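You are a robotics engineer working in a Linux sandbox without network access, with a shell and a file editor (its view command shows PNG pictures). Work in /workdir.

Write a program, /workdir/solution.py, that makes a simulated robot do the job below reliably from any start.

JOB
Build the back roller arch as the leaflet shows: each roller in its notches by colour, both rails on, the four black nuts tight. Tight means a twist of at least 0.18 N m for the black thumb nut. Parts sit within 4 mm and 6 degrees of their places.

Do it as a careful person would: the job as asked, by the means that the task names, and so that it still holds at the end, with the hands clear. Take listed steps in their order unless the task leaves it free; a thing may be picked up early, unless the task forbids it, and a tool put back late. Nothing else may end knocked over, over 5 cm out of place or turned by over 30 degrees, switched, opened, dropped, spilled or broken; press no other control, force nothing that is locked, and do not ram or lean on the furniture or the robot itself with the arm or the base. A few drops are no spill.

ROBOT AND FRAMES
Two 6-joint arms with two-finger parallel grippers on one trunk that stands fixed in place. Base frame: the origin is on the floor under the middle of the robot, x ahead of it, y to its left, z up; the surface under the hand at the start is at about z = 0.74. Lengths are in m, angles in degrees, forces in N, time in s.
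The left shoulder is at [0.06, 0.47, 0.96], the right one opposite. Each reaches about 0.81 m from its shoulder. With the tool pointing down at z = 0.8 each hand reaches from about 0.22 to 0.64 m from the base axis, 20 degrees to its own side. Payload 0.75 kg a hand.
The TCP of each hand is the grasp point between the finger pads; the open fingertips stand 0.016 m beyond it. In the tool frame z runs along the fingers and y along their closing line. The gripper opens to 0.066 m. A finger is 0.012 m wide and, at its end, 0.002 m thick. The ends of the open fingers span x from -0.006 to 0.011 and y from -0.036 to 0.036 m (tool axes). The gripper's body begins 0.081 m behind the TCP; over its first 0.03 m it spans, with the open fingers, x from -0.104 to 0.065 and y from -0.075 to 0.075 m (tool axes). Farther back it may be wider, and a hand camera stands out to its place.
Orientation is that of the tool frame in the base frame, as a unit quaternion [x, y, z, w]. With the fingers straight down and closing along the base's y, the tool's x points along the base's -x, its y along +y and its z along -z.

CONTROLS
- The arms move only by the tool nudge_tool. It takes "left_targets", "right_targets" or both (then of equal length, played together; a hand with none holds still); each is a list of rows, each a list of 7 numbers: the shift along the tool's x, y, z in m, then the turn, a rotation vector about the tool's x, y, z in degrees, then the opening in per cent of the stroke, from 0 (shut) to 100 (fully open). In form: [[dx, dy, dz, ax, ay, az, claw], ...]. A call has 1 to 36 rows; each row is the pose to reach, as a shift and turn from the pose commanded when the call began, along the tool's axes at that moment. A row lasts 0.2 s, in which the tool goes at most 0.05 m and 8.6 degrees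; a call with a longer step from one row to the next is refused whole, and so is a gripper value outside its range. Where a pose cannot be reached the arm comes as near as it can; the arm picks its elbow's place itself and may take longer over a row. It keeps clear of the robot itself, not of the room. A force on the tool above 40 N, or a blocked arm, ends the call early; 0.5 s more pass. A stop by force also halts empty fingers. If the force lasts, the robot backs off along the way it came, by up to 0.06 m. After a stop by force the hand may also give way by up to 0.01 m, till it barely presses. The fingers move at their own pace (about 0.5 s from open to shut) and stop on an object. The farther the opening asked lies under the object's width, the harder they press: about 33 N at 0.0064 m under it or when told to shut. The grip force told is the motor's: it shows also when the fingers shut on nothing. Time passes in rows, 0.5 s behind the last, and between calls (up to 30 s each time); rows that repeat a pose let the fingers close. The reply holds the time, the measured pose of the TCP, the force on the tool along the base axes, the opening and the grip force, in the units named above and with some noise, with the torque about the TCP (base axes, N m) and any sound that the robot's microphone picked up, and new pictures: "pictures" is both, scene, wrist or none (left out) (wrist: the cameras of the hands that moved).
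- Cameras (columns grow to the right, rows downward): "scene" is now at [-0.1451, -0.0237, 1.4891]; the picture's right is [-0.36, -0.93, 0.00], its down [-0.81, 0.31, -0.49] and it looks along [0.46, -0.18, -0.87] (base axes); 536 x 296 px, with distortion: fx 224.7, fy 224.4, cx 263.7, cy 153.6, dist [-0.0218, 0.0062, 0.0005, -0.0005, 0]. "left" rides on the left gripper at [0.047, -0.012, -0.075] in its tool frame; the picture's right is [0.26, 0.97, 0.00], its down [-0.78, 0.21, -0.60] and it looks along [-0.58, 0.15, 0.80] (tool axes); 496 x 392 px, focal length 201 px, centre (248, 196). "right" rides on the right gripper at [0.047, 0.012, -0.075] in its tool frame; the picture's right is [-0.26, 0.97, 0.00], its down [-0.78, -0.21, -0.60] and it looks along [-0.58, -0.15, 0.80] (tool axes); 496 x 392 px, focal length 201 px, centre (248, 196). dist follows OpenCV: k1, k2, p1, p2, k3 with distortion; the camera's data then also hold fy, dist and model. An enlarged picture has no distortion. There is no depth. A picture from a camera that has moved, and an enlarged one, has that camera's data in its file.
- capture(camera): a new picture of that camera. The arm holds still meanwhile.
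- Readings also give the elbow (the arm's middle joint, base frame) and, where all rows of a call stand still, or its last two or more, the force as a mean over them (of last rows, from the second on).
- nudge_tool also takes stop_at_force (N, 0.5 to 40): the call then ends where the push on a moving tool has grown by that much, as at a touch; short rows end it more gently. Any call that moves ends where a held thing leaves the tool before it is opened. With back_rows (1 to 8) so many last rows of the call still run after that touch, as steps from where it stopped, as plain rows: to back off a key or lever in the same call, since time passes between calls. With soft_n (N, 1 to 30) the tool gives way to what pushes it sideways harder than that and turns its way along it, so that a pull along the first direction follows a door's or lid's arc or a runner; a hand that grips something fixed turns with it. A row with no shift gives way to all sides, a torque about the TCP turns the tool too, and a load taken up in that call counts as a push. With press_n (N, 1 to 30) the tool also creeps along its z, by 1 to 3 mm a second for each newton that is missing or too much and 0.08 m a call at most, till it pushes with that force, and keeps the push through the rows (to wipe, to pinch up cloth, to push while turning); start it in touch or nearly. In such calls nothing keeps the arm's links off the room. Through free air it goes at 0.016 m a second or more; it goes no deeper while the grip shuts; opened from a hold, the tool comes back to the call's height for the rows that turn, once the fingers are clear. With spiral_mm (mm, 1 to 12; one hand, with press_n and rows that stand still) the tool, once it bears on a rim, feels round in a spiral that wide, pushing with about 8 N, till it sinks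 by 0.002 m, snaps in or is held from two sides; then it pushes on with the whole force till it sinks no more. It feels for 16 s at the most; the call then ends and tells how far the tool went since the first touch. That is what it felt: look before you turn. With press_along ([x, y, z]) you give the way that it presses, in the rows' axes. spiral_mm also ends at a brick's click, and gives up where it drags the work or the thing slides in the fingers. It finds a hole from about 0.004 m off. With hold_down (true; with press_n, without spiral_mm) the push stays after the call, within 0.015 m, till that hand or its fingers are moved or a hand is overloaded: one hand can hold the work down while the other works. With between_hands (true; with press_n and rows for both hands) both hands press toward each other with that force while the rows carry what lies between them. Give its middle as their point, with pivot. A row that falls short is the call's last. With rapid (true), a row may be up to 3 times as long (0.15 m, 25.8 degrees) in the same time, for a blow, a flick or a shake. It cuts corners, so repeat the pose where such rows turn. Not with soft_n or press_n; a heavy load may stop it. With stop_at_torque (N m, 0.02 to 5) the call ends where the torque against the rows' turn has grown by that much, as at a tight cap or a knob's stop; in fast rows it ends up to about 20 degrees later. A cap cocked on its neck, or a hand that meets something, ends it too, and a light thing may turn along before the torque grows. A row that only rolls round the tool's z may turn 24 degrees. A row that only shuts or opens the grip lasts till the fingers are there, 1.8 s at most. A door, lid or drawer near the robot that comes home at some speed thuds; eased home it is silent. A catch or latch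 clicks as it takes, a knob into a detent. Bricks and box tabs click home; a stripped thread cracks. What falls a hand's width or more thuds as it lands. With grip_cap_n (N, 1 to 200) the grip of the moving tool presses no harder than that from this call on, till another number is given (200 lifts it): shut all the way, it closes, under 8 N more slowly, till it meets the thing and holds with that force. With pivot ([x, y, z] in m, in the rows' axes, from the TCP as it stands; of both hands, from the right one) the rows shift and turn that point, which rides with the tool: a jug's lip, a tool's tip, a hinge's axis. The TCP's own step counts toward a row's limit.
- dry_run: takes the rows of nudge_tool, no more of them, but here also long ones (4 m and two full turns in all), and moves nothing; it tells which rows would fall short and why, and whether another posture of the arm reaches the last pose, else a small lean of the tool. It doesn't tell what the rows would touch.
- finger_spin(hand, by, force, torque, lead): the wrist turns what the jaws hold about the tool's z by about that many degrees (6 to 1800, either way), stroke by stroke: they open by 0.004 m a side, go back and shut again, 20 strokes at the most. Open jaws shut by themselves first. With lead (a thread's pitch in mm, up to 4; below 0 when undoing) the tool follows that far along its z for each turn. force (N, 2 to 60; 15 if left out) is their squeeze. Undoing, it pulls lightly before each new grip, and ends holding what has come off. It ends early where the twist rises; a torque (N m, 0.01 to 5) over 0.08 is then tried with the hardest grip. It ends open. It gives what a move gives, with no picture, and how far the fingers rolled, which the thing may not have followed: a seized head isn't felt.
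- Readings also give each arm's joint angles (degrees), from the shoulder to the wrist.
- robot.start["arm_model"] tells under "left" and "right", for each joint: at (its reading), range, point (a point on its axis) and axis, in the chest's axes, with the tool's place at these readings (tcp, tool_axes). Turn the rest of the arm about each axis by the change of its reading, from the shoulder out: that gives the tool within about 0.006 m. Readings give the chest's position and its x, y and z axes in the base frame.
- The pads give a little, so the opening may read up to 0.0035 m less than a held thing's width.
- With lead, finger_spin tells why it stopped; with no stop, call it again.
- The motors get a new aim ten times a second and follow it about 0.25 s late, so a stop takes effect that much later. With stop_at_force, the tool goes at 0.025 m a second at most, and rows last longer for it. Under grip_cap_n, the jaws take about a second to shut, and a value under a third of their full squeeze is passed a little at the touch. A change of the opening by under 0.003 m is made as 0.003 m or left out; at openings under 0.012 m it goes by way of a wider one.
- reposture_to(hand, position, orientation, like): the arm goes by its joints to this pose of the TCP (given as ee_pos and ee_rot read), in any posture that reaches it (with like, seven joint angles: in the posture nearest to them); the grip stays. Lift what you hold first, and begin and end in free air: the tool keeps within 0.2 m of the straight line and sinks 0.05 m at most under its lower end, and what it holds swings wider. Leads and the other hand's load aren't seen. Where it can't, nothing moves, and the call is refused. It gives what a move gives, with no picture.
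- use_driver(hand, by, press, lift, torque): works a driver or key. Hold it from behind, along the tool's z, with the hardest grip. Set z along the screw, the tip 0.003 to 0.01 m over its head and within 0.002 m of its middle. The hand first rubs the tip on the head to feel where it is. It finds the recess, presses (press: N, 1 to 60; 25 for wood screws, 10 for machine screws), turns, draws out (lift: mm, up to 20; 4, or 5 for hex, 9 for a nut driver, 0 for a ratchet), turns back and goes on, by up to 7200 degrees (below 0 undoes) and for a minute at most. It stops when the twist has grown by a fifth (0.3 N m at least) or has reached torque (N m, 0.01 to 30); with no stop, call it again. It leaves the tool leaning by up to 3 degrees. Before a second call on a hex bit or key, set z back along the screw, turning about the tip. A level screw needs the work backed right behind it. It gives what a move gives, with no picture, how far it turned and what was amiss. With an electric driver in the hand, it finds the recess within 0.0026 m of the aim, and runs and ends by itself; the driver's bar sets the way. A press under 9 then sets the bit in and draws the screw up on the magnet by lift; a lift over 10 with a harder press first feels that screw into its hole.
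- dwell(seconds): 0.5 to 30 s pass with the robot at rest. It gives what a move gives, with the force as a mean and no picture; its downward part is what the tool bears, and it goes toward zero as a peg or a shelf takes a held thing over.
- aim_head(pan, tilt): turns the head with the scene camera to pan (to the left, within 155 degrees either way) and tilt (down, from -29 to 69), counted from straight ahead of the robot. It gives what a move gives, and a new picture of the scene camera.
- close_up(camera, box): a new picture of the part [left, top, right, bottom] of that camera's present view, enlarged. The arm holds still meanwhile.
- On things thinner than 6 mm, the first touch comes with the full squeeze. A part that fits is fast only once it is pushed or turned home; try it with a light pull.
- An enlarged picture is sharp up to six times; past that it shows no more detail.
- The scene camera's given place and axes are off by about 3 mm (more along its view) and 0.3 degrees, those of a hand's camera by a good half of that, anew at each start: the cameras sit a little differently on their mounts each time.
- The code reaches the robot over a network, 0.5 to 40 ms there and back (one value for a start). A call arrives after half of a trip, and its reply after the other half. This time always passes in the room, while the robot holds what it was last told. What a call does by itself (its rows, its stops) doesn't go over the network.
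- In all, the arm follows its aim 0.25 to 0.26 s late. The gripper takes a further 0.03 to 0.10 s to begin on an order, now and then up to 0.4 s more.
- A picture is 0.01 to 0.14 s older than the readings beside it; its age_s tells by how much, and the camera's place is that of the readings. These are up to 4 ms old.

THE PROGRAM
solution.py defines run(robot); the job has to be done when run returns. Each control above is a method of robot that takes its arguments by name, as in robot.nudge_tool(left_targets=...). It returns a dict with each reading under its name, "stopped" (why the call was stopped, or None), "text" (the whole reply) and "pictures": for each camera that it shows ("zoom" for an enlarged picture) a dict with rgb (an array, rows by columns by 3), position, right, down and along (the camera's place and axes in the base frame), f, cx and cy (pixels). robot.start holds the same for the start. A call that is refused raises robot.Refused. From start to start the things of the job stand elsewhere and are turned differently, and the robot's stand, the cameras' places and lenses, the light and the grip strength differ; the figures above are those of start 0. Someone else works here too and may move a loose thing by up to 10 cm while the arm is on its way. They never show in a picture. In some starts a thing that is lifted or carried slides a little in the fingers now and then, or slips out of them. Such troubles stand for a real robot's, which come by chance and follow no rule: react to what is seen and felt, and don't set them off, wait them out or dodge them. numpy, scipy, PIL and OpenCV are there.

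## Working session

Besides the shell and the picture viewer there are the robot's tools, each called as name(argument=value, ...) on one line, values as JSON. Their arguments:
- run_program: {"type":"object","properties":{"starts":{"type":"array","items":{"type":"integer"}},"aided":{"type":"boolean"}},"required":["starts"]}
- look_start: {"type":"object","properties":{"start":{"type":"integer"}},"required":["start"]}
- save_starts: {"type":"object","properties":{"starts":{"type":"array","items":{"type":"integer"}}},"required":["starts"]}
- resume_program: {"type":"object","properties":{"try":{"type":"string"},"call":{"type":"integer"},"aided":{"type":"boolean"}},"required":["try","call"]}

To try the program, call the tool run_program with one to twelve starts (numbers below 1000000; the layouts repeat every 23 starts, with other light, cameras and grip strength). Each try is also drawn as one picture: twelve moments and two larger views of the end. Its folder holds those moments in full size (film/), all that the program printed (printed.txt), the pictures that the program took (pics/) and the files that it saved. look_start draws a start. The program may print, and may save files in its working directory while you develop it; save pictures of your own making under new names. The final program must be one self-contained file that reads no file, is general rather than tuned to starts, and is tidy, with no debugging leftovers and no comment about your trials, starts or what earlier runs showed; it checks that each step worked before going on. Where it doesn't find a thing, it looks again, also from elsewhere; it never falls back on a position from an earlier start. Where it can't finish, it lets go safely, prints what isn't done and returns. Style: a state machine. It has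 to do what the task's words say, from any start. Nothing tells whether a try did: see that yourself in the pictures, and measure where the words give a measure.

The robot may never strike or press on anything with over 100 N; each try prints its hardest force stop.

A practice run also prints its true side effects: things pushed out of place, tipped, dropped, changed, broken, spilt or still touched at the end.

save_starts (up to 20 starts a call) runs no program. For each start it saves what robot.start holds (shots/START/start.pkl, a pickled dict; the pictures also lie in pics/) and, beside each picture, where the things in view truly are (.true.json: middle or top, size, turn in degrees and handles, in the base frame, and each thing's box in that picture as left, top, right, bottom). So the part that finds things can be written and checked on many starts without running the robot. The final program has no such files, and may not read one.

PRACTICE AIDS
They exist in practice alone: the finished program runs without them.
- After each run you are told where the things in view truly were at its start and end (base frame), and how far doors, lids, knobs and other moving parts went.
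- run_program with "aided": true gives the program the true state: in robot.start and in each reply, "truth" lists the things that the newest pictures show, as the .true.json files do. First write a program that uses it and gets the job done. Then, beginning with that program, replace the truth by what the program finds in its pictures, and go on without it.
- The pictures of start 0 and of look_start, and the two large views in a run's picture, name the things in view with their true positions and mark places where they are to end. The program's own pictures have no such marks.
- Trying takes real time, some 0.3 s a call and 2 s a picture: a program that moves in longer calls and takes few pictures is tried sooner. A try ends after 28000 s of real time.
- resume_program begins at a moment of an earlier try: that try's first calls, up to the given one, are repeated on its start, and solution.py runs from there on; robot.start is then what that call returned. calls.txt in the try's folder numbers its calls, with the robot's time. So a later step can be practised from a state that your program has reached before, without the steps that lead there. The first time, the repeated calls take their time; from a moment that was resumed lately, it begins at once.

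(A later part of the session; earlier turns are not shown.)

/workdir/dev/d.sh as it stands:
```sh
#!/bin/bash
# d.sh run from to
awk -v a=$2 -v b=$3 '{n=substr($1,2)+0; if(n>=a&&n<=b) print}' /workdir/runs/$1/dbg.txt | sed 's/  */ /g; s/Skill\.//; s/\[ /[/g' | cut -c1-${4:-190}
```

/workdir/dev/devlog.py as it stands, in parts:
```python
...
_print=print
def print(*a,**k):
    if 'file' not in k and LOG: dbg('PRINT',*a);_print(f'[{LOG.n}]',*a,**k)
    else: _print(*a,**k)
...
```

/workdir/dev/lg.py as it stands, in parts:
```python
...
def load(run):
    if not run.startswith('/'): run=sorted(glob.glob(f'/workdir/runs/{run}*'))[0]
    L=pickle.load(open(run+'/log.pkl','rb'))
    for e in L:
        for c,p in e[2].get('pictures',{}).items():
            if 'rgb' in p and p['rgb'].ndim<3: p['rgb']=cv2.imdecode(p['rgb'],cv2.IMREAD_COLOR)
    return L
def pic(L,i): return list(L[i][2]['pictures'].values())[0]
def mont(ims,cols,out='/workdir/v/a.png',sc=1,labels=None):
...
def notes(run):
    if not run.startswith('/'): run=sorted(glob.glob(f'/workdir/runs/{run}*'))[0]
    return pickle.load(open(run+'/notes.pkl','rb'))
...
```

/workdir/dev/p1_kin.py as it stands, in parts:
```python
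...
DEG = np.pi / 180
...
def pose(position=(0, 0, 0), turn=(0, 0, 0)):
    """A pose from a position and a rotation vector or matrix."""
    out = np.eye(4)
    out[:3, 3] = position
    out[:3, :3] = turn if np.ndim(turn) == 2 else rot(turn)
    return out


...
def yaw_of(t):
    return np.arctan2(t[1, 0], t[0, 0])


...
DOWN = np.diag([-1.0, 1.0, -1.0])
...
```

run_program(starts=[48,49,50,54,56,57,58,59,61,62,64,68])

```text
start 48: the program ran to its end; ended at 2402 s after 1072 calls; force stops 0; side effects: none; picture: runs/024_start48/film.png
truly, at the start (base frame, m): roller frame middle [0.609, -0.108, 0.771], turned -95.0 degrees; beige roller middle [0.411, -0.101, 0.768], turned -86.0 degrees; teal roller middle [0.422, -0.269, 0.768], turned -86.0 degrees; black roller middle [0.404, 0.011, 0.768], turned -86.0 degrees; black roller middle [0.418, -0.213, 0.768], turned -86.0 degrees; teal roller middle [0.407, -0.045, 0.768], turned -86.0 degrees; beige roller middle [0.415, -0.157, 0.768], turned -86.0 degrees; curved keeper rail middle [0.555, 0.1, 0.765], turned 0.0 degrees; curved keeper rail middle [0.535, -0.328, 0.765], turned 0.0 degrees; black thumb nut middle [0.401, 0.152, 0.747], turned 58.0 degrees; black thumb nut middle [0.683, 0.145, 0.747], turned 172.0 degrees; black thumb nut middle [0.432, -0.376, 0.747], turned 68.0 degrees; black thumb nut middle [0.49, -0.427, 0.747], turned -152.0 degrees; ribbed roller rest middle [0.413, -0.129, 0.745], turned -86.0 degrees; blue plug middle [0.385, -0.518, 0.747], turned -90.0 degrees; yellow plug middle [0.42, -0.518, 0.747], turned -90.0 degrees
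truly, at the end (base frame, m): roller frame middle [0.517, -0.111, 0.771], turned -82.0 degrees; beige roller middle [0.503, 0.008, 0.767], turned -82.0 degrees; teal roller middle [0.527, -0.182, 0.784], turned -83.0 degrees; black roller middle [0.515, -0.087, 0.793], turned -83.0 degrees; black roller middle [0.521, -0.135, 0.793], turned -83.0 degrees; teal roller middle [0.51, -0.04, 0.785], turned -82.0 degrees; beige roller middle [0.534, -0.23, 0.767], turned -83.0 degrees; curved keeper rail middle [0.461, -0.119, 0.785], turned -82.0 degrees; curved keeper rail middle [0.573, -0.104, 0.785], turned 98.0 degrees; black thumb nut middle [0.44, 0.045, 0.776], turned -27.0 degrees; black thumb nut middle [0.551, 0.06, 0.776], turned -180.0 degrees; black thumb nut middle [0.594, -0.267, 0.776], turned 110.0 degrees; black thumb nut middle [0.483, -0.282, 0.776], turned 131.0 degrees; blue plug middle [0.385, -0.518, 0.747], turned -90.0 degrees; yellow plug middle [0.42, -0.518, 0.747], turned -90.0 degrees; green plug middle [0.455, -0.518, 0.747], turned -90.0 degrees
[1072] The arch is built.
[1072] t 2400.7 cpu 177

start 49: the program ran to its end; ended at 2611 s after 1298 calls; force stops 0; side effects: none; picture: runs/024_start49/film.png
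truly, at the start (base frame, m): roller frame middle [0.555, -0.006, 0.771], turned -88.0 degrees; beige roller middle [0.397, 0.03, 0.768], turned -91.0 degrees; teal roller middle [0.394, -0.138, 0.768], turned -91.0 degrees; black roller middle [0.399, 0.142, 0.768], turned -91.0 degrees; black roller middle [0.395, -0.082, 0.768], turned -91.0 degrees; teal roller middle [0.398, 0.086, 0.768], turned -91.0 degrees; beige roller middle [0.396, -0.026, 0.768], turned -91.0 degrees; curved keeper rail middle [0.514, 0.205, 0.765], turned -1.0 degrees; curved keeper rail middle [0.483, -0.218, 0.765], turned 0.0 degrees; black thumb nut middle [0.496, 0.257, 0.747], turned 113.0 degrees; black thumb nut middle [0.608, 0.25, 0.747], turned 99.0 degrees; black thumb nut middle [0.464, -0.295, 0.747], turned -173.0 degrees; black thumb nut middle [0.649, -0.263, 0.747], turned 144.0 degrees; ribbed roller rest middle [0.397, 0.002, 0.745], turned -91.0 degrees; blue plug middle [0.335, -0.418, 0.747], turned -90.0 degrees; yellow plug middle [0.37, -0.418, 0.747], turned -90.0 degrees
truly, at the end (base frame, m): roller frame middle [0.486, -0.005, 0.771], turned -88.0 degrees; beige roller middle [0.482, 0.115, 0.767], turned -88.0 degrees; teal roller middle [0.491, -0.077, 0.785], turned -88.0 degrees; black roller middle [0.485, 0.019, 0.793], turned -88.0 degrees; black roller middle [0.488, -0.028, 0.793], turned -88.0 degrees; teal roller middle [0.485, 0.067, 0.785], turned -88.0 degrees; beige roller middle [0.492, -0.125, 0.767], turned -88.0 degrees; curved keeper rail middle [0.43, -0.007, 0.785], turned -88.0 degrees; curved keeper rail middle [0.543, -0.003, 0.785], turned 92.0 degrees; black thumb nut middle [0.425, 0.158, 0.776], turned 50.0 degrees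; black thumb nut middle [0.537, 0.162, 0.776], turned 119.0 degrees; black thumb nut middle [0.436, -0.172, 0.776], turned -120.0 degrees; black thumb nut middle [0.548, -0.168, 0.776], turned -170.0 degrees; blue plug middle [0.335, -0.418, 0.747], turned -90.0 degrees; yellow plug middle [0.37, -0.418, 0.747], turned -90.0 degrees; green plug middle [0.405, -0.418, 0.747], turned -90.0 degrees
[56] Trouble: stopped in row 11 (right hand): the held thing left the tool; the commanded pose is now the measured one
[350] Trouble: the rail does not go over the studs
[485] Trouble: the rail does not go over the studs
[652] Trouble: stopped in row 8 (left hand): the held thing left the tool; the commanded pose is now the measured one
[1298] The arch is built.
[1298] t 2609.4 cpu 295

start 50: the program ran to its end; ended at 2190 s after 970 calls; force stops 0; side effects: none; picture: runs/024_start50/film.png
truly, at the start (base frame, m): roller frame middle [0.589, -0.122, 0.771], turned -87.0 degrees; beige roller middle [0.368, -0.088, 0.768], turned -89.0 degrees; teal roller middle [0.37, -0.256, 0.768], turned -89.0 degrees; black roller middle [0.366, 0.024, 0.768], turned -89.0 degrees; black roller middle [0.37, -0.2, 0.768], turned -89.0 degrees; teal roller middle [0.367, -0.032, 0.768], turned -89.0 degrees; beige roller middle [0.369, -0.144, 0.768], turned -89.0 degrees; curved keeper rail middle [0.491, 0.093, 0.765], turned 2.0 degrees; curved keeper rail middle [0.51, -0.352, 0.765], turned 2.0 degrees; black thumb nut middle [0.366, 0.148, 0.747], turned -49.0 degrees; black thumb nut middle [0.655, 0.145, 0.747], turned 37.0 degrees; black thumb nut middle [0.611, -0.431, 0.747], turned -140.0 degrees; ribbed roller rest middle [0.368, -0.116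, 0.745], turned -89.0 degrees; blue plug middle [0.335, -0.518, 0.747], turned -90.0 degrees; yellow plug middle [0.37, -0.518, 0.747], turned -90.0 degrees; green plug middle [0.405, -0.518, 0.747], turned -90.0 degrees
truly, at the end (base frame, m): roller frame middle [0.458, -0.115, 0.771], turned -83.0 degrees; beige roller middle [0.445, 0.004, 0.767], turned -83.0 degrees; teal roller middle [0.466, -0.186, 0.784], turned -84.0 degrees; black roller middle [0.454, -0.091, 0.793], turned -83.0 degrees; black roller middle [0.46, -0.139, 0.793], turned -83.0 degrees; teal roller middle [0.448, -0.044, 0.785], turned -83.0 degrees; beige roller middle [0.473, -0.234, 0.767], turned -84.0 degrees; curved keeper rail middle [0.402, -0.121, 0.785], turned -83.0 degrees; curved keeper rail middle [0.514, -0.108, 0.785], turned 97.0 degrees; black thumb nut middle [0.383, 0.043, 0.776], turned -71.0 degrees; black thumb nut middle [0.494, 0.056, 0.776], turned 51.0 degrees; black thumb nut middle [0.422, -0.285, 0.776], turned 16.0 degrees; black thumb nut middle [0.533, -0.272, 0.776], turned -77.0 degrees; blue plug middle [0.335, -0.518, 0.747], turned -90.0 degrees; yellow plug middle [0.37, -0.518, 0.747], turned -90.0 degrees; green plug middle [0.405, -0.518, 0.747], turned -90.0 degrees
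[52] Trouble: the black roller is not in its notches
[970] The arch is built.
[970] t 2189.0 cpu 165

start 54: the program ran to its end; ended at 2189 s after 966 calls; force stops 0; side effects: none; picture: runs/024_start54/film.png
truly, at the start (base frame, m): roller frame middle [0.563, -0.124, 0.771], turned -82.0 degrees; beige roller middle [0.357, -0.072, 0.768], turned -89.0 degrees; teal roller middle [0.36, -0.24, 0.768], turned -89.0 degrees; black roller middle [0.356, 0.04, 0.768], turned -89.0 degrees; black roller middle [0.359, -0.184, 0.768], turned -89.0 degrees; teal roller middle [0.357, -0.016, 0.768], turned -89.0 degrees; beige roller middle [0.358, -0.128, 0.768], turned -89.0 degrees; curved keeper rail middle [0.51, 0.102, 0.765], turned 0.0 degrees; curved keeper rail middle [0.488, -0.334, 0.765], turned 0.0 degrees; black thumb nut middle [0.409, 0.166, 0.747], turned -96.0 degrees; black thumb nut middle [0.47, 0.142, 0.747], turned 3.0 degrees; black thumb nut middle [0.495, -0.423, 0.747], turned 83.0 degrees; black thumb nut middle [0.653, -0.412, 0.747], turned 175.0 degrees; ribbed roller rest middle [0.358, -0.1, 0.745], turned -89.0 degrees; orange plug middle [0.44, -0.518, 0.747], turned -90.0 degrees; green plug middle [0.405, -0.518, 0.747], turned -90.0 degrees
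truly, at the end (base frame, m): roller frame middle [0.471, -0.113, 0.771], turned -84.0 degrees; beige roller middle [0.459, 0.007, 0.767], turned -84.0 degrees; teal roller middle [0.48, -0.184, 0.784], turned -84.0 degrees; black roller middle [0.469, -0.089, 0.793], turned -84.0 degrees; black roller middle [0.475, -0.137, 0.793], turned -84.0 degrees; teal roller middle [0.464, -0.041, 0.785], turned -84.0 degrees; beige roller middle [0.486, -0.232, 0.767], turned -83.0 degrees; curved keeper rail middle [0.417, -0.119, 0.785], turned -84.0 degrees; curved keeper rail middle [0.528, -0.106, 0.785], turned 96.0 degrees; black thumb nut middle [0.397, 0.045, 0.776], turned 165.0 degrees; black thumb nut middle [0.509, 0.058, 0.776], turned 26.0 degrees; black thumb nut middle [0.434, -0.283, 0.776], turned 132.0 degrees; black thumb nut middle [0.545, -0.27, 0.776], turned 89.0 degrees; blue plug middle [0.335, -0.518, 0.747], turned -90.0 degrees; yellow plug middle [0.37, -0.518, 0.747], turned -90.0 degrees; green plug middle [0.405, -0.518, 0.747], turned -90.0 degrees
[465] Trouble: the nut is not on its stud
[966] The arch is built.
[966] t 2188.0 cpu 174

start 56: the program ran to its end; ended at 2279 s after 1022 calls; force stops 0; side effects: none; picture: runs/024_start56/film.png
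truly, at the start (base frame, m): roller frame middle [0.543, -0.01, 0.771], turned -91.0 degrees; beige roller middle [0.385, 0.009, 0.768], turned -92.0 degrees; teal roller middle [0.378, -0.159, 0.768], turned -92.0 degrees; black roller middle [0.39, 0.121, 0.768], turned -92.0 degrees; black roller middle [0.38, -0.103, 0.768], turned -92.0 degrees; teal roller middle [0.387, 0.065, 0.768], turned -92.0 degrees; beige roller middle [0.383, -0.047, 0.768], turned -92.0 degrees; curved keeper rail middle [0.498, 0.21, 0.765], turned 0.0 degrees; curved keeper rail middle [0.559, -0.218, 0.765], turned -1.0 degrees; black thumb nut middle [0.328, 0.257, 0.747], turned -9.0 degrees; black thumb nut middle [0.62, 0.279, 0.747], turned -81.0 degrees; black thumb nut middle [0.399, -0.288, 0.747], turned -129.0 degrees; black thumb nut middle [0.52, -0.284, 0.747], turned 157.0 degrees; ribbed roller rest middle [0.384, -0.019, 0.745], turned -92.0 degrees; blue plug middle [0.335, -0.418, 0.747], turned -90.0 degrees; yellow plug middle [0.37, -0.418, 0.747], turned -90.0 degrees
truly, at the end (base frame, m): roller frame middle [0.483, -0.005, 0.771], turned -89.0 degrees; beige roller middle [0.481, 0.115, 0.767], turned -89.0 degrees; teal roller middle [0.486, -0.076, 0.784], turned -89.0 degrees; black roller middle [0.483, 0.019, 0.793], turned -89.0 degrees; black roller middle [0.483, -0.029, 0.793], turned -89.0 degrees; teal roller middle [0.481, 0.067, 0.785], turned -89.0 degrees; beige roller middle [0.486, -0.124, 0.767], turned -89.0 degrees; curved keeper rail middle [0.426, -0.006, 0.785], turned -89.0 degrees; curved keeper rail middle [0.539, -0.004, 0.785], turned 91.0 degrees; black thumb nut middle [0.424, 0.159, 0.776], turned -83.0 degrees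; black thumb nut middle [0.536, 0.161, 0.776], turned -67.0 degrees; black thumb nut middle [0.43, -0.171, 0.776], turned -77.0 degrees; black thumb nut middle [0.542, -0.169, 0.776], turned 76.0 degrees; blue plug middle [0.335, -0.418, 0.747], turned -90.0 degrees; yellow plug middle [0.37, -0.418, 0.747], turned -90.0 degrees; green plug middle [0.405, -0.418, 0.747], turned -90.0 degrees
[1022] The arch is built.
[1022] t 2277.3 cpu 170

start 57: the program ran to its end; ended at 2372 s after 1087 calls; force stops 0; side effects: none; picture: runs/024_start57/film.png
truly, at the start (base frame, m): roller frame middle [0.559, -0.125, 0.771], turned -95.0 degrees; beige roller middle [0.358, -0.102, 0.768], turned -88.0 degrees; teal roller middle [0.363, -0.27, 0.768], turned -88.0 degrees; black roller middle [0.354, 0.01, 0.768], turned -88.0 degrees; black roller middle [0.361, -0.214, 0.768], turned -88.0 degrees; teal roller middle [0.356, -0.046, 0.768], turned -88.0 degrees; beige roller middle [0.359, -0.158, 0.768], turned -88.0 degrees; curved keeper rail middle [0.484, 0.104, 0.765], turned -1.0 degrees; curved keeper rail middle [0.498, -0.343, 0.765], turned -1.0 degrees; black thumb nut middle [0.463, 0.149, 0.747], turned -151.0 degrees; black thumb nut middle [0.682, 0.149, 0.747], turned 41.0 degrees; black thumb nut middle [0.379, -0.411, 0.747], turned 95.0 degrees; black thumb nut middle [0.582, -0.42, 0.747], turned 62.0 degrees; ribbed roller rest middle [0.358, -0.13, 0.745], turned -88.0 degrees; green plug middle [0.405, -0.518, 0.747], turned -90.0 degrees; yellow plug middle [0.37, -0.518, 0.747], turned -90.0 degrees
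truly, at the end (base frame, m): roller frame middle [0.47, -0.11, 0.771], turned -85.0 degrees; beige roller middle [0.458, 0.009, 0.767], turned -85.0 degrees; teal roller middle [0.477, -0.182, 0.784], turned -85.0 degrees; black roller middle [0.468, -0.086, 0.793], turned -85.0 degrees; black roller middle [0.471, -0.134, 0.793], turned -85.0 degrees; teal roller middle [0.464, -0.038, 0.785], turned -85.0 degrees; beige roller middle [0.482, -0.229, 0.767], turned -85.0 degrees; curved keeper rail middle [0.414, -0.115, 0.785], turned -85.0 degrees; curved keeper rail middle [0.526, -0.105, 0.785], turned 95.0 degrees; black thumb nut middle [0.511, 0.059, 0.776], turned -118.0 degrees; black thumb nut middle [0.399, 0.05, 0.776], turned 24.0 degrees; black thumb nut middle [0.428, -0.279, 0.776], turned 156.0 degrees; black thumb nut middle [0.54, -0.269, 0.776], turned 121.0 degrees; blue plug middle [0.335, -0.518, 0.747], turned -90.0 degrees; yellow plug middle [0.37, -0.518, 0.747], turned -90.0 degrees; green plug middle [0.405, -0.518, 0.747], turned -90.0 degrees
[365] Trouble: the nut is not where it was
[883] Trouble: no way to reach the next place
[1048] Trouble: the nut is not on its stud
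[1087] The arch is built.
[1087] t 2370.5 cpu 201

start 58: the program ran to its end; ended at 2354 s after 1105 calls; force stops 0; side effects: none; picture: runs/024_start58/film.png
truly, at the start (base frame, m): roller frame middle [0.55, -0.128, 0.771], turned -92.0 degrees; beige roller middle [0.375, -0.084, 0.768], turned -83.0 degrees; teal roller middle [0.394, -0.25, 0.768], turned -83.0 degrees; black roller middle [0.361, 0.028, 0.768], turned -83.0 degrees; black roller middle [0.388, -0.195, 0.768], turned -83.0 degrees; teal roller middle [0.368, -0.028, 0.768], turned -83.0 degrees; beige roller middle [0.381, -0.139, 0.768], turned -83.0 degrees; curved keeper rail middle [0.492, 0.098, 0.765], turned 2.0 degrees; curved keeper rail middle [0.495, -0.348, 0.765], turned 3.0 degrees; black thumb nut middle [0.443, 0.154, 0.747], turned -37.0 degrees; black thumb nut middle [0.566, 0.172, 0.747], turned -97.0 degrees; black thumb nut middle [0.402, -0.407, 0.747], turned 119.0 degrees; black thumb nut middle [0.538, -0.424, 0.747], turned 69.0 degrees; ribbed roller rest middle [0.378, -0.111, 0.745], turned -83.0 degrees; green plug middle [0.405, -0.518, 0.747], turned -90.0 degrees; orange plug middle [0.44, -0.518, 0.747], turned -90.0 degrees
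truly, at the end (base frame, m): roller frame middle [0.486, -0.123, 0.771], turned -80.0 degrees; beige roller middle [0.465, -0.005, 0.767], turned -80.0 degrees; teal roller middle [0.5, -0.193, 0.784], turned -80.0 degrees; black roller middle [0.48, -0.1, 0.793], turned -80.0 degrees; black roller middle [0.49, -0.146, 0.793], turned -80.0 degrees; teal roller middle [0.473, -0.052, 0.785], turned -80.0 degrees; beige roller middle [0.509, -0.241, 0.767], turned -80.0 degrees; curved keeper rail middle [0.431, -0.133, 0.785], turned -80.0 degrees; curved keeper rail middle [0.541, -0.113, 0.785], turned 100.0 degrees; black thumb nut middle [0.402, 0.03, 0.776], turned -141.0 degrees; black thumb nut middle [0.512, 0.05, 0.776], turned -92.0 degrees; black thumb nut middle [0.461, -0.295, 0.776], turned 48.0 degrees; black thumb nut middle [0.571, -0.275, 0.776], turned 115.0 degrees; blue plug middle [0.335, -0.518, 0.747], turned -90.0 degrees; yellow plug middle [0.37, -0.518, 0.747], turned -90.0 degrees; green plug middle [0.405, -0.518, 0.747], turned -90.0 degrees
[519] Trouble: the nut is not on its stud
[1105] The arch is built.
[1105] t 2352.8 cpu 187

start 59: the program ran to its end; ended at 2095 s after 920 calls; force stops 0; side effects: none; picture: runs/024_start59/film.png
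truly, at the start (base frame, m): roller frame middle [0.576, -0.021, 0.771], turned -80.0 degrees; beige roller middle [0.38, -0.009, 0.768], turned -93.0 degrees; teal roller middle [0.371, -0.177, 0.768], turned -93.0 degrees; black roller middle [0.386, 0.102, 0.768], turned -93.0 degrees; black roller middle [0.374, -0.121, 0.768], turned -93.0 degrees; teal roller middle [0.383, 0.047, 0.768], turned -93.0 degrees; beige roller middle [0.377, -0.065, 0.768], turned -93.0 degrees; curved keeper rail middle [0.536, 0.219, 0.765], turned 0.0 degrees; curved keeper rail middle [0.488, -0.242, 0.765], turned -1.0 degrees; black thumb nut middle [0.412, 0.262, 0.747], turned 166.0 degrees; black thumb nut middle [0.544, 0.264, 0.747], turned -119.0 degrees; black thumb nut middle [0.559, -0.339, 0.747], turned -26.0 degrees; black thumb nut middle [0.4, -0.301, 0.747], turned 161.0 degrees; ribbed roller rest middle [0.378, -0.037, 0.745], turned -93.0 degrees; blue plug middle [0.335, -0.418, 0.747], turned -90.0 degrees; yellow plug middle [0.37, -0.418, 0.747], turned -90.0 degrees
truly, at the end (base frame, m): roller frame middle [0.471, 0.001, 0.771], turned -88.0 degrees; beige roller middle [0.467, 0.121, 0.767], turned -88.0 degrees; teal roller middle [0.472, -0.071, 0.784], turned -88.0 degrees; black roller middle [0.471, 0.025, 0.793], turned -88.0 degrees; black roller middle [0.472, -0.023, 0.793], turned -88.0 degrees; teal roller middle [0.467, 0.073, 0.784], turned -88.0 degrees; beige roller middle [0.477, -0.119, 0.767], turned -88.0 degrees; curved keeper rail middle [0.527, 0.003, 0.785], turned -88.0 degrees; curved keeper rail middle [0.415, -0.002, 0.785], turned 92.0 degrees; black thumb nut middle [0.409, 0.163, 0.776], turned -171.0 degrees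; black thumb nut middle [0.521, 0.168, 0.776], turned -112.0 degrees; black thumb nut middle [0.534, -0.162, 0.776], turned 13.0 degrees; black thumb nut middle [0.422, -0.166, 0.776], turned -156.0 degrees; blue plug middle [0.335, -0.418, 0.747], turned -90.0 degrees; yellow plug middle [0.37, -0.418, 0.747], turned -90.0 degrees; green plug middle [0.405, -0.418, 0.747], turned -90.0 degrees
[920] The arch is built.
[920] t 2094.1 cpu 152

start 61: the program ran to its end; ended at 2609 s after 1274 calls; force stops 0; side effects: none; picture: runs/024_start61/film.png
truly, at the start (base frame, m): roller frame middle [0.578, -0.033, 0.771], turned -86.0 degrees; beige roller middle [0.392, 0.004, 0.768], turned -89.0 degrees; teal roller middle [0.396, -0.164, 0.768], turned -89.0 degrees; black roller middle [0.39, 0.116, 0.768], turned -89.0 degrees; black roller middle [0.394, -0.108, 0.768], turned -89.0 degrees; teal roller middle [0.391, 0.06, 0.768], turned -89.0 degrees; beige roller middle [0.393, -0.052, 0.768], turned -89.0 degrees; curved keeper rail middle [0.513, 0.198, 0.765], turned 1.0 degrees; curved keeper rail middle [0.512, -0.261, 0.765], turned 1.0 degrees; black thumb nut middle [0.47, 0.261, 0.747], turned 178.0 degrees; black thumb nut middle [0.568, 0.267, 0.747], turned 98.0 degrees; black thumb nut middle [0.383, -0.314, 0.747], turned 38.0 degrees; black thumb nut middle [0.593, -0.347, 0.747], turned 80.0 degrees; ribbed roller rest middle [0.393, -0.024, 0.745], turned -89.0 degrees
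truly, at the end (base frame, m): roller frame middle [0.479, -0.016, 0.771], turned -88.0 degrees; beige roller middle [0.477, 0.104, 0.767], turned -88.0 degrees; teal roller middle [0.482, -0.088, 0.784], turned -88.0 degrees; black roller middle [0.48, 0.008, 0.793], turned -88.0 degrees; black roller middle [0.478, -0.04, 0.793], turned -88.0 degrees; teal roller middle [0.478, 0.056, 0.784], turned -88.0 degrees; beige roller middle [0.483, -0.136, 0.767], turned -88.0 degrees; curved keeper rail middle [0.534, -0.014, 0.785], turned -88.0 degrees; curved keeper rail middle [0.422, -0.017, 0.785], turned 92.0 degrees; black thumb nut middle [0.419, 0.148, 0.776], turned 81.0 degrees; black thumb nut middle [0.531, 0.151, 0.776], turned -3.0 degrees; black thumb nut middle [0.428, -0.182, 0.776], turned 77.0 degrees; black thumb nut middle [0.54, -0.179, 0.776], turned 15.0 degrees; blue plug middle [0.335, -0.418, 0.747], turned -90.0 degrees; yellow plug middle [0.37, -0.418, 0.747], turned -90.0 degrees; green plug middle [0.405, -0.418, 0.747], turned -90.0 degrees
[315] Trouble: the rail does not go over the studs
[434] Trouble: the rail does not go over the studs
[1274] The arch is built.
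[1274] t 2608.3 cpu 261

start 62: the program ran to its end; ended at 2167 s after 1002 calls; force stops 0; side effects: none; picture: runs/024_start62/film.png
truly, at the start (base frame, m): roller frame middle [0.586, -0.023, 0.771], turned -88.0 degrees; beige roller middle [0.383, 0.019, 0.768], turned -95.0 degrees; teal roller middle [0.368, -0.148, 0.768], turned -95.0 degrees; black roller middle [0.392, 0.131, 0.768], turned -95.0 degrees; black roller middle [0.373, -0.092, 0.768], turned -95.0 degrees; teal roller middle [0.387, 0.075, 0.768], turned -95.0 degrees; beige roller middle [0.378, -0.037, 0.768], turned -95.0 degrees; curved keeper rail middle [0.487, 0.209, 0.765], turned -4.0 degrees; curved keeper rail middle [0.505, -0.24, 0.765], turned 0.0 degrees; black thumb nut middle [0.384, 0.269, 0.747], turned -142.0 degrees; black thumb nut middle [0.599, 0.275, 0.747], turned 90.0 degrees; black thumb nut middle [0.439, -0.283, 0.747], turned -4.0 degrees; black thumb nut middle [0.553, -0.28, 0.747], turned 21.0 degrees; ribbed roller rest middle [0.38, -0.009, 0.745], turned -95.0 degrees; yellow plug middle [0.37, -0.418, 0.747], turned -90.0 degrees; blue plug middle [0.335, -0.418, 0.747], turned -90.0 degrees
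truly, at the end (base frame, m): roller frame middle [0.475, -0.008, 0.771], turned -85.0 degrees; beige roller middle [0.465, 0.111, 0.767], turned -85.0 degrees; teal roller middle [0.483, -0.08, 0.784], turned -86.0 degrees; black roller middle [0.473, 0.015, 0.793], turned -86.0 degrees; black roller middle [0.475, -0.032, 0.793], turned -85.0 degrees; teal roller middle [0.468, 0.063, 0.785], turned -85.0 degrees; beige roller middle [0.487, -0.128, 0.767], turned -86.0 degrees; curved keeper rail middle [0.532, -0.004, 0.785], turned -85.0 degrees; curved keeper rail middle [0.419, -0.013, 0.785], turned 95.0 degrees; black thumb nut middle [0.406, 0.152, 0.776], turned 136.0 degrees; black thumb nut middle [0.518, 0.161, 0.776], turned 108.0 degrees; black thumb nut middle [0.433, -0.177, 0.776], turned 37.0 degrees; black thumb nut middle [0.544, -0.168, 0.776], turned 56.0 degrees; blue plug middle [0.335, -0.418, 0.747], turned -90.0 degrees; yellow plug middle [0.37, -0.418, 0.747], turned -90.0 degrees; green plug middle [0.405, -0.418, 0.747], turned -90.0 degrees
[1002] The arch is built.
[1002] t 2166.1 cpu 169

start 64: the program ran to its end; ended at 2209 s after 1011 calls; force stops 0; side effects: none; picture: runs/024_start64/film.png
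truly, at the start (base frame, m): roller frame middle [0.585, 0.036, 0.771], turned 82.0 degrees; beige roller middle [0.396, 0.066, 0.768], turned -98.0 degrees; teal roller middle [0.373, -0.1, 0.768], turned -98.0 degrees; black roller middle [0.411, 0.177, 0.768], turned -98.0 degrees; black roller middle [0.381, -0.045, 0.768], turned -98.0 degrees; teal roller middle [0.403, 0.121, 0.768], turned -98.0 degrees; beige roller middle [0.388, 0.01, 0.768], turned -98.0 degrees; curved keeper rail middle [0.505, 0.25, 0.765], turned 0.0 degrees; curved keeper rail middle [0.516, -0.189, 0.765], turned -2.0 degrees; black thumb nut middle [0.436, 0.313, 0.747], turned -108.0 degrees; black thumb nut middle [0.518, 0.306, 0.747], turned -49.0 degrees; black thumb nut middle [0.45, -0.267, 0.747], turned -18.0 degrees; black thumb nut middle [0.514, -0.275, 0.747], turned 156.0 degrees; ribbed roller rest middle [0.392, 0.038, 0.745], turned -98.0 degrees; blue plug middle [0.335, -0.368, 0.747], turned -90.0 degrees; yellow plug middle [0.37, -0.368, 0.747], turned -90.0 degrees
truly, at the end (base frame, m): roller frame middle [0.483, 0.047, 0.771], turned 84.0 degrees; beige roller middle [0.497, 0.165, 0.767], turned -96.0 degrees; teal roller middle [0.476, -0.025, 0.785], turned -97.0 degrees; black roller middle [0.488, 0.071, 0.793], turned -96.0 degrees; black roller middle [0.483, 0.023, 0.793], turned -96.0 degrees; teal roller middle [0.492, 0.118, 0.784], turned -96.0 degrees; beige roller middle [0.472, -0.072, 0.767], turned -96.0 degrees; curved keeper rail middle [0.54, 0.04, 0.785], turned -96.0 degrees; curved keeper rail middle [0.427, 0.053, 0.785], turned 84.0 degrees; black thumb nut middle [0.445, 0.217, 0.776], turned -90.0 degrees; black thumb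 nut middle [0.557, 0.205, 0.776], turned -26.0 degrees; black thumb nut middle [0.409, -0.111, 0.776], turned 30.0 degrees; black thumb nut middle [0.521, -0.123, 0.776], turned -151.0 degrees; blue plug middle [0.335, -0.368, 0.747], turned -90.0 degrees; yellow plug middle [0.37, -0.368, 0.747], turned -90.0 degrees; green plug middle [0.405, -0.368, 0.747], turned -90.0 degrees
[1011] The arch is built.
[1011] t 2207.9 cpu 181

start 68: the program ran to its end; ended at 2239 s after 1015 calls; force stops 0; side effects: none; picture: runs/024_start68/film.png
truly, at the start (base frame, m): roller frame middle [0.557, -0.127, 0.771], turned -100.0 degrees; beige roller middle [0.372, -0.068, 0.768], turned -90.0 degrees; teal roller middle [0.37, -0.236, 0.768], turned -90.0 degrees; black roller middle [0.373, 0.044, 0.768], turned -90.0 degrees; black roller middle [0.371, -0.18, 0.768], turned -90.0 degrees; teal roller middle [0.372, -0.012, 0.768], turned -90.0 degrees; beige roller middle [0.371, -0.124, 0.768], turned -90.0 degrees; curved keeper rail middle [0.505, 0.1, 0.765], turned 0.0 degrees; curved keeper rail middle [0.499, -0.356, 0.765], turned -2.0 degrees; black thumb nut middle [0.404, 0.158, 0.747], turned 133.0 degrees; black thumb nut middle [0.613, 0.158, 0.747], turned -73.0 degrees; black thumb nut middle [0.438, -0.416, 0.747], turned 51.0 degrees; black thumb nut middle [0.552, -0.437, 0.747], turned 91.0 degrees; ribbed roller rest middle [0.371, -0.096, 0.745], turned -90.0 degrees; yellow plug middle [0.37, -0.518, 0.747], turned -90.0 degrees; blue plug middle [0.335, -0.518, 0.747], turned -90.0 degrees
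truly, at the end (base frame, m): roller frame middle [0.473, -0.111, 0.771], turned -82.0 degrees; beige roller middle [0.457, 0.009, 0.767], turned -82.0 degrees; teal roller middle [0.482, -0.182, 0.784], turned -82.0 degrees; black roller middle [0.469, -0.087, 0.793], turned -82.0 degrees; black roller middle [0.475, -0.134, 0.793], turned -82.0 degrees; teal roller middle [0.465, -0.039, 0.785], turned -82.0 degrees; beige roller middle [0.489, -0.229, 0.767], turned -82.0 degrees; curved keeper rail middle [0.417, -0.118, 0.785], turned -82.0 degrees; curved keeper rail middle [0.528, -0.103, 0.785], turned 98.0 degrees; black thumb nut middle [0.395, 0.045, 0.776], turned 171.0 degrees; black thumb nut middle [0.506, 0.06, 0.776], turned -69.0 degrees; black thumb nut middle [0.439, -0.282, 0.776], turned 107.0 degrees; black thumb nut middle [0.55, -0.267, 0.776], turned 144.0 degrees; blue plug middle [0.335, -0.518, 0.747], turned -90.0 degrees; yellow plug middle [0.37, -0.518, 0.747], turned -90.0 degrees; green plug middle [0.405, -0.518, 0.747], turned -90.0 degrees
[1015] The arch is built.
[1015] t 2237.8 cpu 164
```

```bash
cd /workdir/dev; ./d.sh 024_start54 430 500 150 | grep -v finds; echo; ./d.sh 024_start57 1020 1070 150| grep -v finds; echo; ./d.sh 024_start58 495 540 150| grep -v finds
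```

```text
[430 t833] NutFit.regrip [0.86 0.84] [-0.08 -0.03 1.55] off [-0.1 0.2 2. -0.2 -0. -0.2] 24.80 frame [479.4 -108.8 97. ]
[436 t851] NutFit.regrip [0.84 0.79] [0.08 0.07 0.86] off [-0.3 0.3 0.4 -0.2 0. 0. ] 24.70 frame [479.1 -108. 97.1]
[442 t868] NutFit.regrip [0.79 0.78] [0.09 -0.02 0.38] off [0.4 0.7 -0.1 -0. 0.2 0.1] 24.70 frame [479.3 -108.2 97.1]
[448 t887] NutFit.regrip [0.78 0.8 ] [0.02 0.05 0.17] off [-0.5 0.3 1.2 -0.1 0. 0.3] 24.50 frame [479.5 -108.3 97.2]
[454 t904] NutFit.regrip [0.8 0.8] [0.09 0.04 -0.13] off [-0.8 0.2 0.8 0.1 0.1 -0.1] 24.50 frame [479.4 -108.4 97.2]
[465 t930] PRINT Trouble: the nut is not on its stud
[473 t943] Bench.look_from_head missing []
[473 t943] stroke left 0.00 59.37 220.00
[483 t966] NutFit.regrip [0.84 0.81] [0.04 0.09 -0.6 ] off [0.3 0.1 0.3 -0. 0.2 0.2] 24.10 frame [483. -112.3 96.7]
[493 t992] NutFit.regrip [0.81 0.79] [0.13 0.1 -0.64] off [0.2 -0.2 -0.2 0. -0.1 -0. ] 24.10 frame [482.7 -112.1 96.8]
[494 t998] !! stopped 494 stopped in row 18 (left hand): the torque grew by the amount asked; the commanded pose is now the measured one
[494 t998] resists [0.13 0.1 -0.64]
[500 t1006] NutFit.regrip [0.79 0.77] [0.18 0.06 -0.8 ] off [0.5 -0.2 1.2 0. 0.2 -0. ] 24.30 frame [482.5 -111.9 96.7]

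[1026 t2256] NutFit.regrip [0.77 0.78] [0. 0.09 -0.09] off [0.2 0.7 -0.5 0. 0.1 0.1] 24.30 frame [471.5 -109.8 95.5]
[1036 t2282] NutFit.regrip [0.78 0.77] [0.08 0.2 -0.32] off [0.3 1.1 0.3 -0.1 0.2 0.1] 24.30 frame [471.5 -109.8 95.6]
[1037 t2290] !! stopped 1037 stopped in row 29 (left hand): the torque grew by the amount asked; the commanded pose is now the measured one
[1037 t2290] resists [0.08 0.2 -0.32]
[1048 t2307] PRINT Trouble: the nut is not on its stud
[1056 t2320] Bench.look_from_head missing []
[1056 t2320] stroke left 0.00 59.17 220.00
[1062 t2335] NutFit.regrip [0.78 0.76] [0.13 -0.04 -1.07] off [0.8 -0. -0.2 0. 0.1 0.1] 24.90 frame [474.6 -111.9 95.1]
[1063 t2337] !! stopped 1063 stopped in row 4 (left hand): the torque grew by the amount asked; the commanded pose is now the measured one
[1063 t2337] resists [0.13 -0.04 -1.07]
[1069 t2344] NutFit.regrip [0.76 0.76] [0.05 0.08 -0.96] off [-0.1 0.3 0.3 -0. 0.2 0.1] 24.90 frame [474.6 -111.7 95.1]

[497 t952] NutFit.regrip [0.8 0.81] [0.11 0.14 -0.03] off [0.3 0.6 0.7 -0.2 0.3 0. ] 24.50 frame [497.1 -115.2 100. ]
[507 t980] NutFit.regrip [0.81 0.8 ] [0.06 0.25 -0.36] off [1.2 0.5 -0.1 0.1 0.2 -0.1] 24.50 frame [497.3 -115.4 100. ]
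[508 t984] !! stopped 508 stopped in row 15 (left hand): the torque grew by the amount asked; the commanded pose is now the measured one
[508 t984] resists [0.06 0.25 -0.36]
[519 t1000] PRINT Trouble: the nut is not on its stud
[527 t1013] Bench.look_from_head missing []
[527 t1013] stroke left 0.00 59.76 220.00
[533 t1028] NutFit.regrip [0.81 0.78] [0. 0.06 -1.11] off [0.5 0.3 -0.3 -0. 0.2 -0.2] 24.80 frame [502.8 -118.5 99.1]
[534 t1030] !! stopped 534 stopped in row 7 (left hand): the torque grew by the amount asked; the commanded pose is now the measured one
[534 t1030] resists [0. 0.06 -1.11]
```

```bash
cd /workdir/dev; cat > q7.py <<'E'
import sys
from vt4 import *
L=load(sys.argv[1]);side=sys.argv[2]
for i in range(int(sys.argv[3]),int(sys.argv[4])):
    e=L[i];r=e[2]
    if side+'_ee_pos' in r:
        T=pose(r[side+'_ee_pos'],Rotation.from_quat(r[side+'_ee_rot']).as_matrix())
        S._print(i,e[0][:6],len(e[1].get(side+'_targets',[])),(np.array(r[side+'_ee_pos'])*1000).round(1),round(yaw_of(T@pose(turn=DOWN))/DEG),r[side+'_contact_force'],r[side+'_torque'],round(r[side+'_finger_gap']*1000,1),(r['stopped'] or '')[:50])
    else: S._print(i,e[0])
E
python3 q7.py 024_start54 left 453 467; python3 q7.py 024_start58 left 506 521; python3 -c "
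from lg import *
ims=[]
for run,idx in (('024_start54',(450,466)),('024_start58',(500,520))):
    L=load(run);N=notes(run)
    for i in [i for i in range(*idx) if L[i][0]=='capture']:
        im=np.clip((pic(L,i)['rgb']/255.)**.6*330,0,255).astype(np.uint8)[70:250,160:340].copy();ims.append(im)
    print([(n[1],round(n[3],2),n[4].round(1)) for n in N if n[0]=='track' and idx[0]<n[1]<idx[1]])
mont(ims,4,sc=1.8)"
```

```text
453 capture
454 nudge_ 3 [407.2  51.1 788.2] 7 [3.3, -3.6, 0.2] [-0.06, -0.08, -0.05] 24.5 
455 nudge_ 35 [401.1  45.8 787.8] -114 [-3.3, 1.0, 1.0] [0.02, -0.33, 0.01] 24.3 
456 nudge_ 4 [401.   45.8 787.9] -114 [-3.1, 3.3, 0.2] [-0.04, -0.29, -0.02] 24.3 
457 nudge_ 3 [401.1  45.6 788.1] -114 [-2.8, 3.1, -1.0] [0.01, -0.03, -0.01] 35.4 
458 nudge_ 22 [395.   43.2 787.9] 5 [-2.0, -1.8, 1.4] [0.04, 0.17, -0.04] 35.0 
459 capture
460 nudge_ 6 [395.2  43.  788.4] 5 [-2.7, 0.0, 0.1] [0.15, 0.11, -0.07] 35.5 
461 nudge_ 6 [395.8  42.3 788.7] 5 [-4.4, 0.3, 0.6] [-0.03, 0.0, -0.08] 35.4 
462 nudge_ 6 [395.8  42.3 788.7] 5 [-5.1, 2.5, 0.7] [0.02, -0.02, -0.06] 35.4 
463 nudge_ 6 [395.8  42.4 788.7] 5 [-2.2, -2.0, 2.3] [-0.09, 0.03, -0.1] 35.4 
464 repost 0 [395.7  42.3 788.7] 5 [0.0, -0.4, -0.1] [0.03, -0.03, -0.07] 35.4 
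465 nudge_ 3 [395.3  45.2 789.3] 5 [-3.5, 3.5, 4.6] [0.04, -0.01, 0.09] 17.3 
466 nudge_ 2 [396.4  44.7 790.2] 5 [-2.7, 3.9, 0.5] [-0.02, 0.0, 0.02] 29.2 
506 nudge_ 6 [416.5  35.7 787.4] 13 [-0.9, 1.3, 1.3] [-0.12, 0.0, -0.06] 35.3 
507 nudge_ 3 [416.2  36.6 788.5] 13 [-5.5, 5.3, 0.0] [-0.15, -0.14, 0.04] 24.5 
508 nudge_ 35 [421.   37.9 787.9] -36 [-0.3, 0.2, -0.3] [-0.2, 0.13, -0.1] 24.5 stopped in row 15 (left hand): the torque grew by 
509 repost 0 [421.   37.9 787.9] -36 [1.2, -1.1, -0.5] [0.07, -0.07, 0.02] 24.5 
510 nudge_ 4 [421.   37.9 787.9] -36 [2.2, -2.6, 0.2] [0.14, -0.1, 0.03] 24.5 
511 nudge_ 3 [420.9  37.8 788. ] -36 [1.9, -1.1, -0.2] [0.04, 0.01, -0.01] 35.3 
512 nudge_ 12 [409.6  31.  786.9] 12 [2.1, -5.3, 0.8] [0.08, 0.05, -0.06] 35.3 
513 capture
514 nudge_ 6 [410.3  31.3 788. ] 11 [-5.3, 2.6, -1.0] [-0.06, 0.01, -0.04] 35.3 
515 nudge_ 6 [410.3  31.3 788.9] 11 [-7.0, 4.1, -0.9] [-0.06, -0.04, -0.09] 35.3 
516 nudge_ 6 [410.4  30.2 788.2] 11 [-5.7, 1.5, -0.8] [-0.11, 0.02, -0.03] 35.6 
517 nudge_ 6 [410.2  30.6 788. ] 12 [-3.8, 2.3, 0.1] [-0.11, 0.02, 0.01] 35.3 
518 repost 0 [410.1  30.9 788.4] 11 [0.5, -0.6, -0.1] [0.03, -0.07, 0.0] 35.3 
519 nudge_ 3 [410.9  33.3 788.2] 12 [0.1, 2.3, 1.4] [0.03, -0.01, -0.01] 19.8 
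520 nudge_ 2 [411.7  31.5 787.4] 12 [-0.2, 0.5, -1.1] [-0.04, -0.1, 0.0] 31.7 
[(453, np.float64(0.8), array([-0.1,  0.1, -0. ,  0. ,  0. ,  0. ])), (459, np.float64(0.81), array([-0.6, -0.8, -0. ,  0. , -0. , -0.1]))]
[(502, np.float64(0.8), array([-0.3, -0.2, -0. ,  0. ,  0. , -0. ])), (513, np.float64(0.79), array([ 0.8, -3.4, -0. ,  0. ,  0. , -0.8]))]
```

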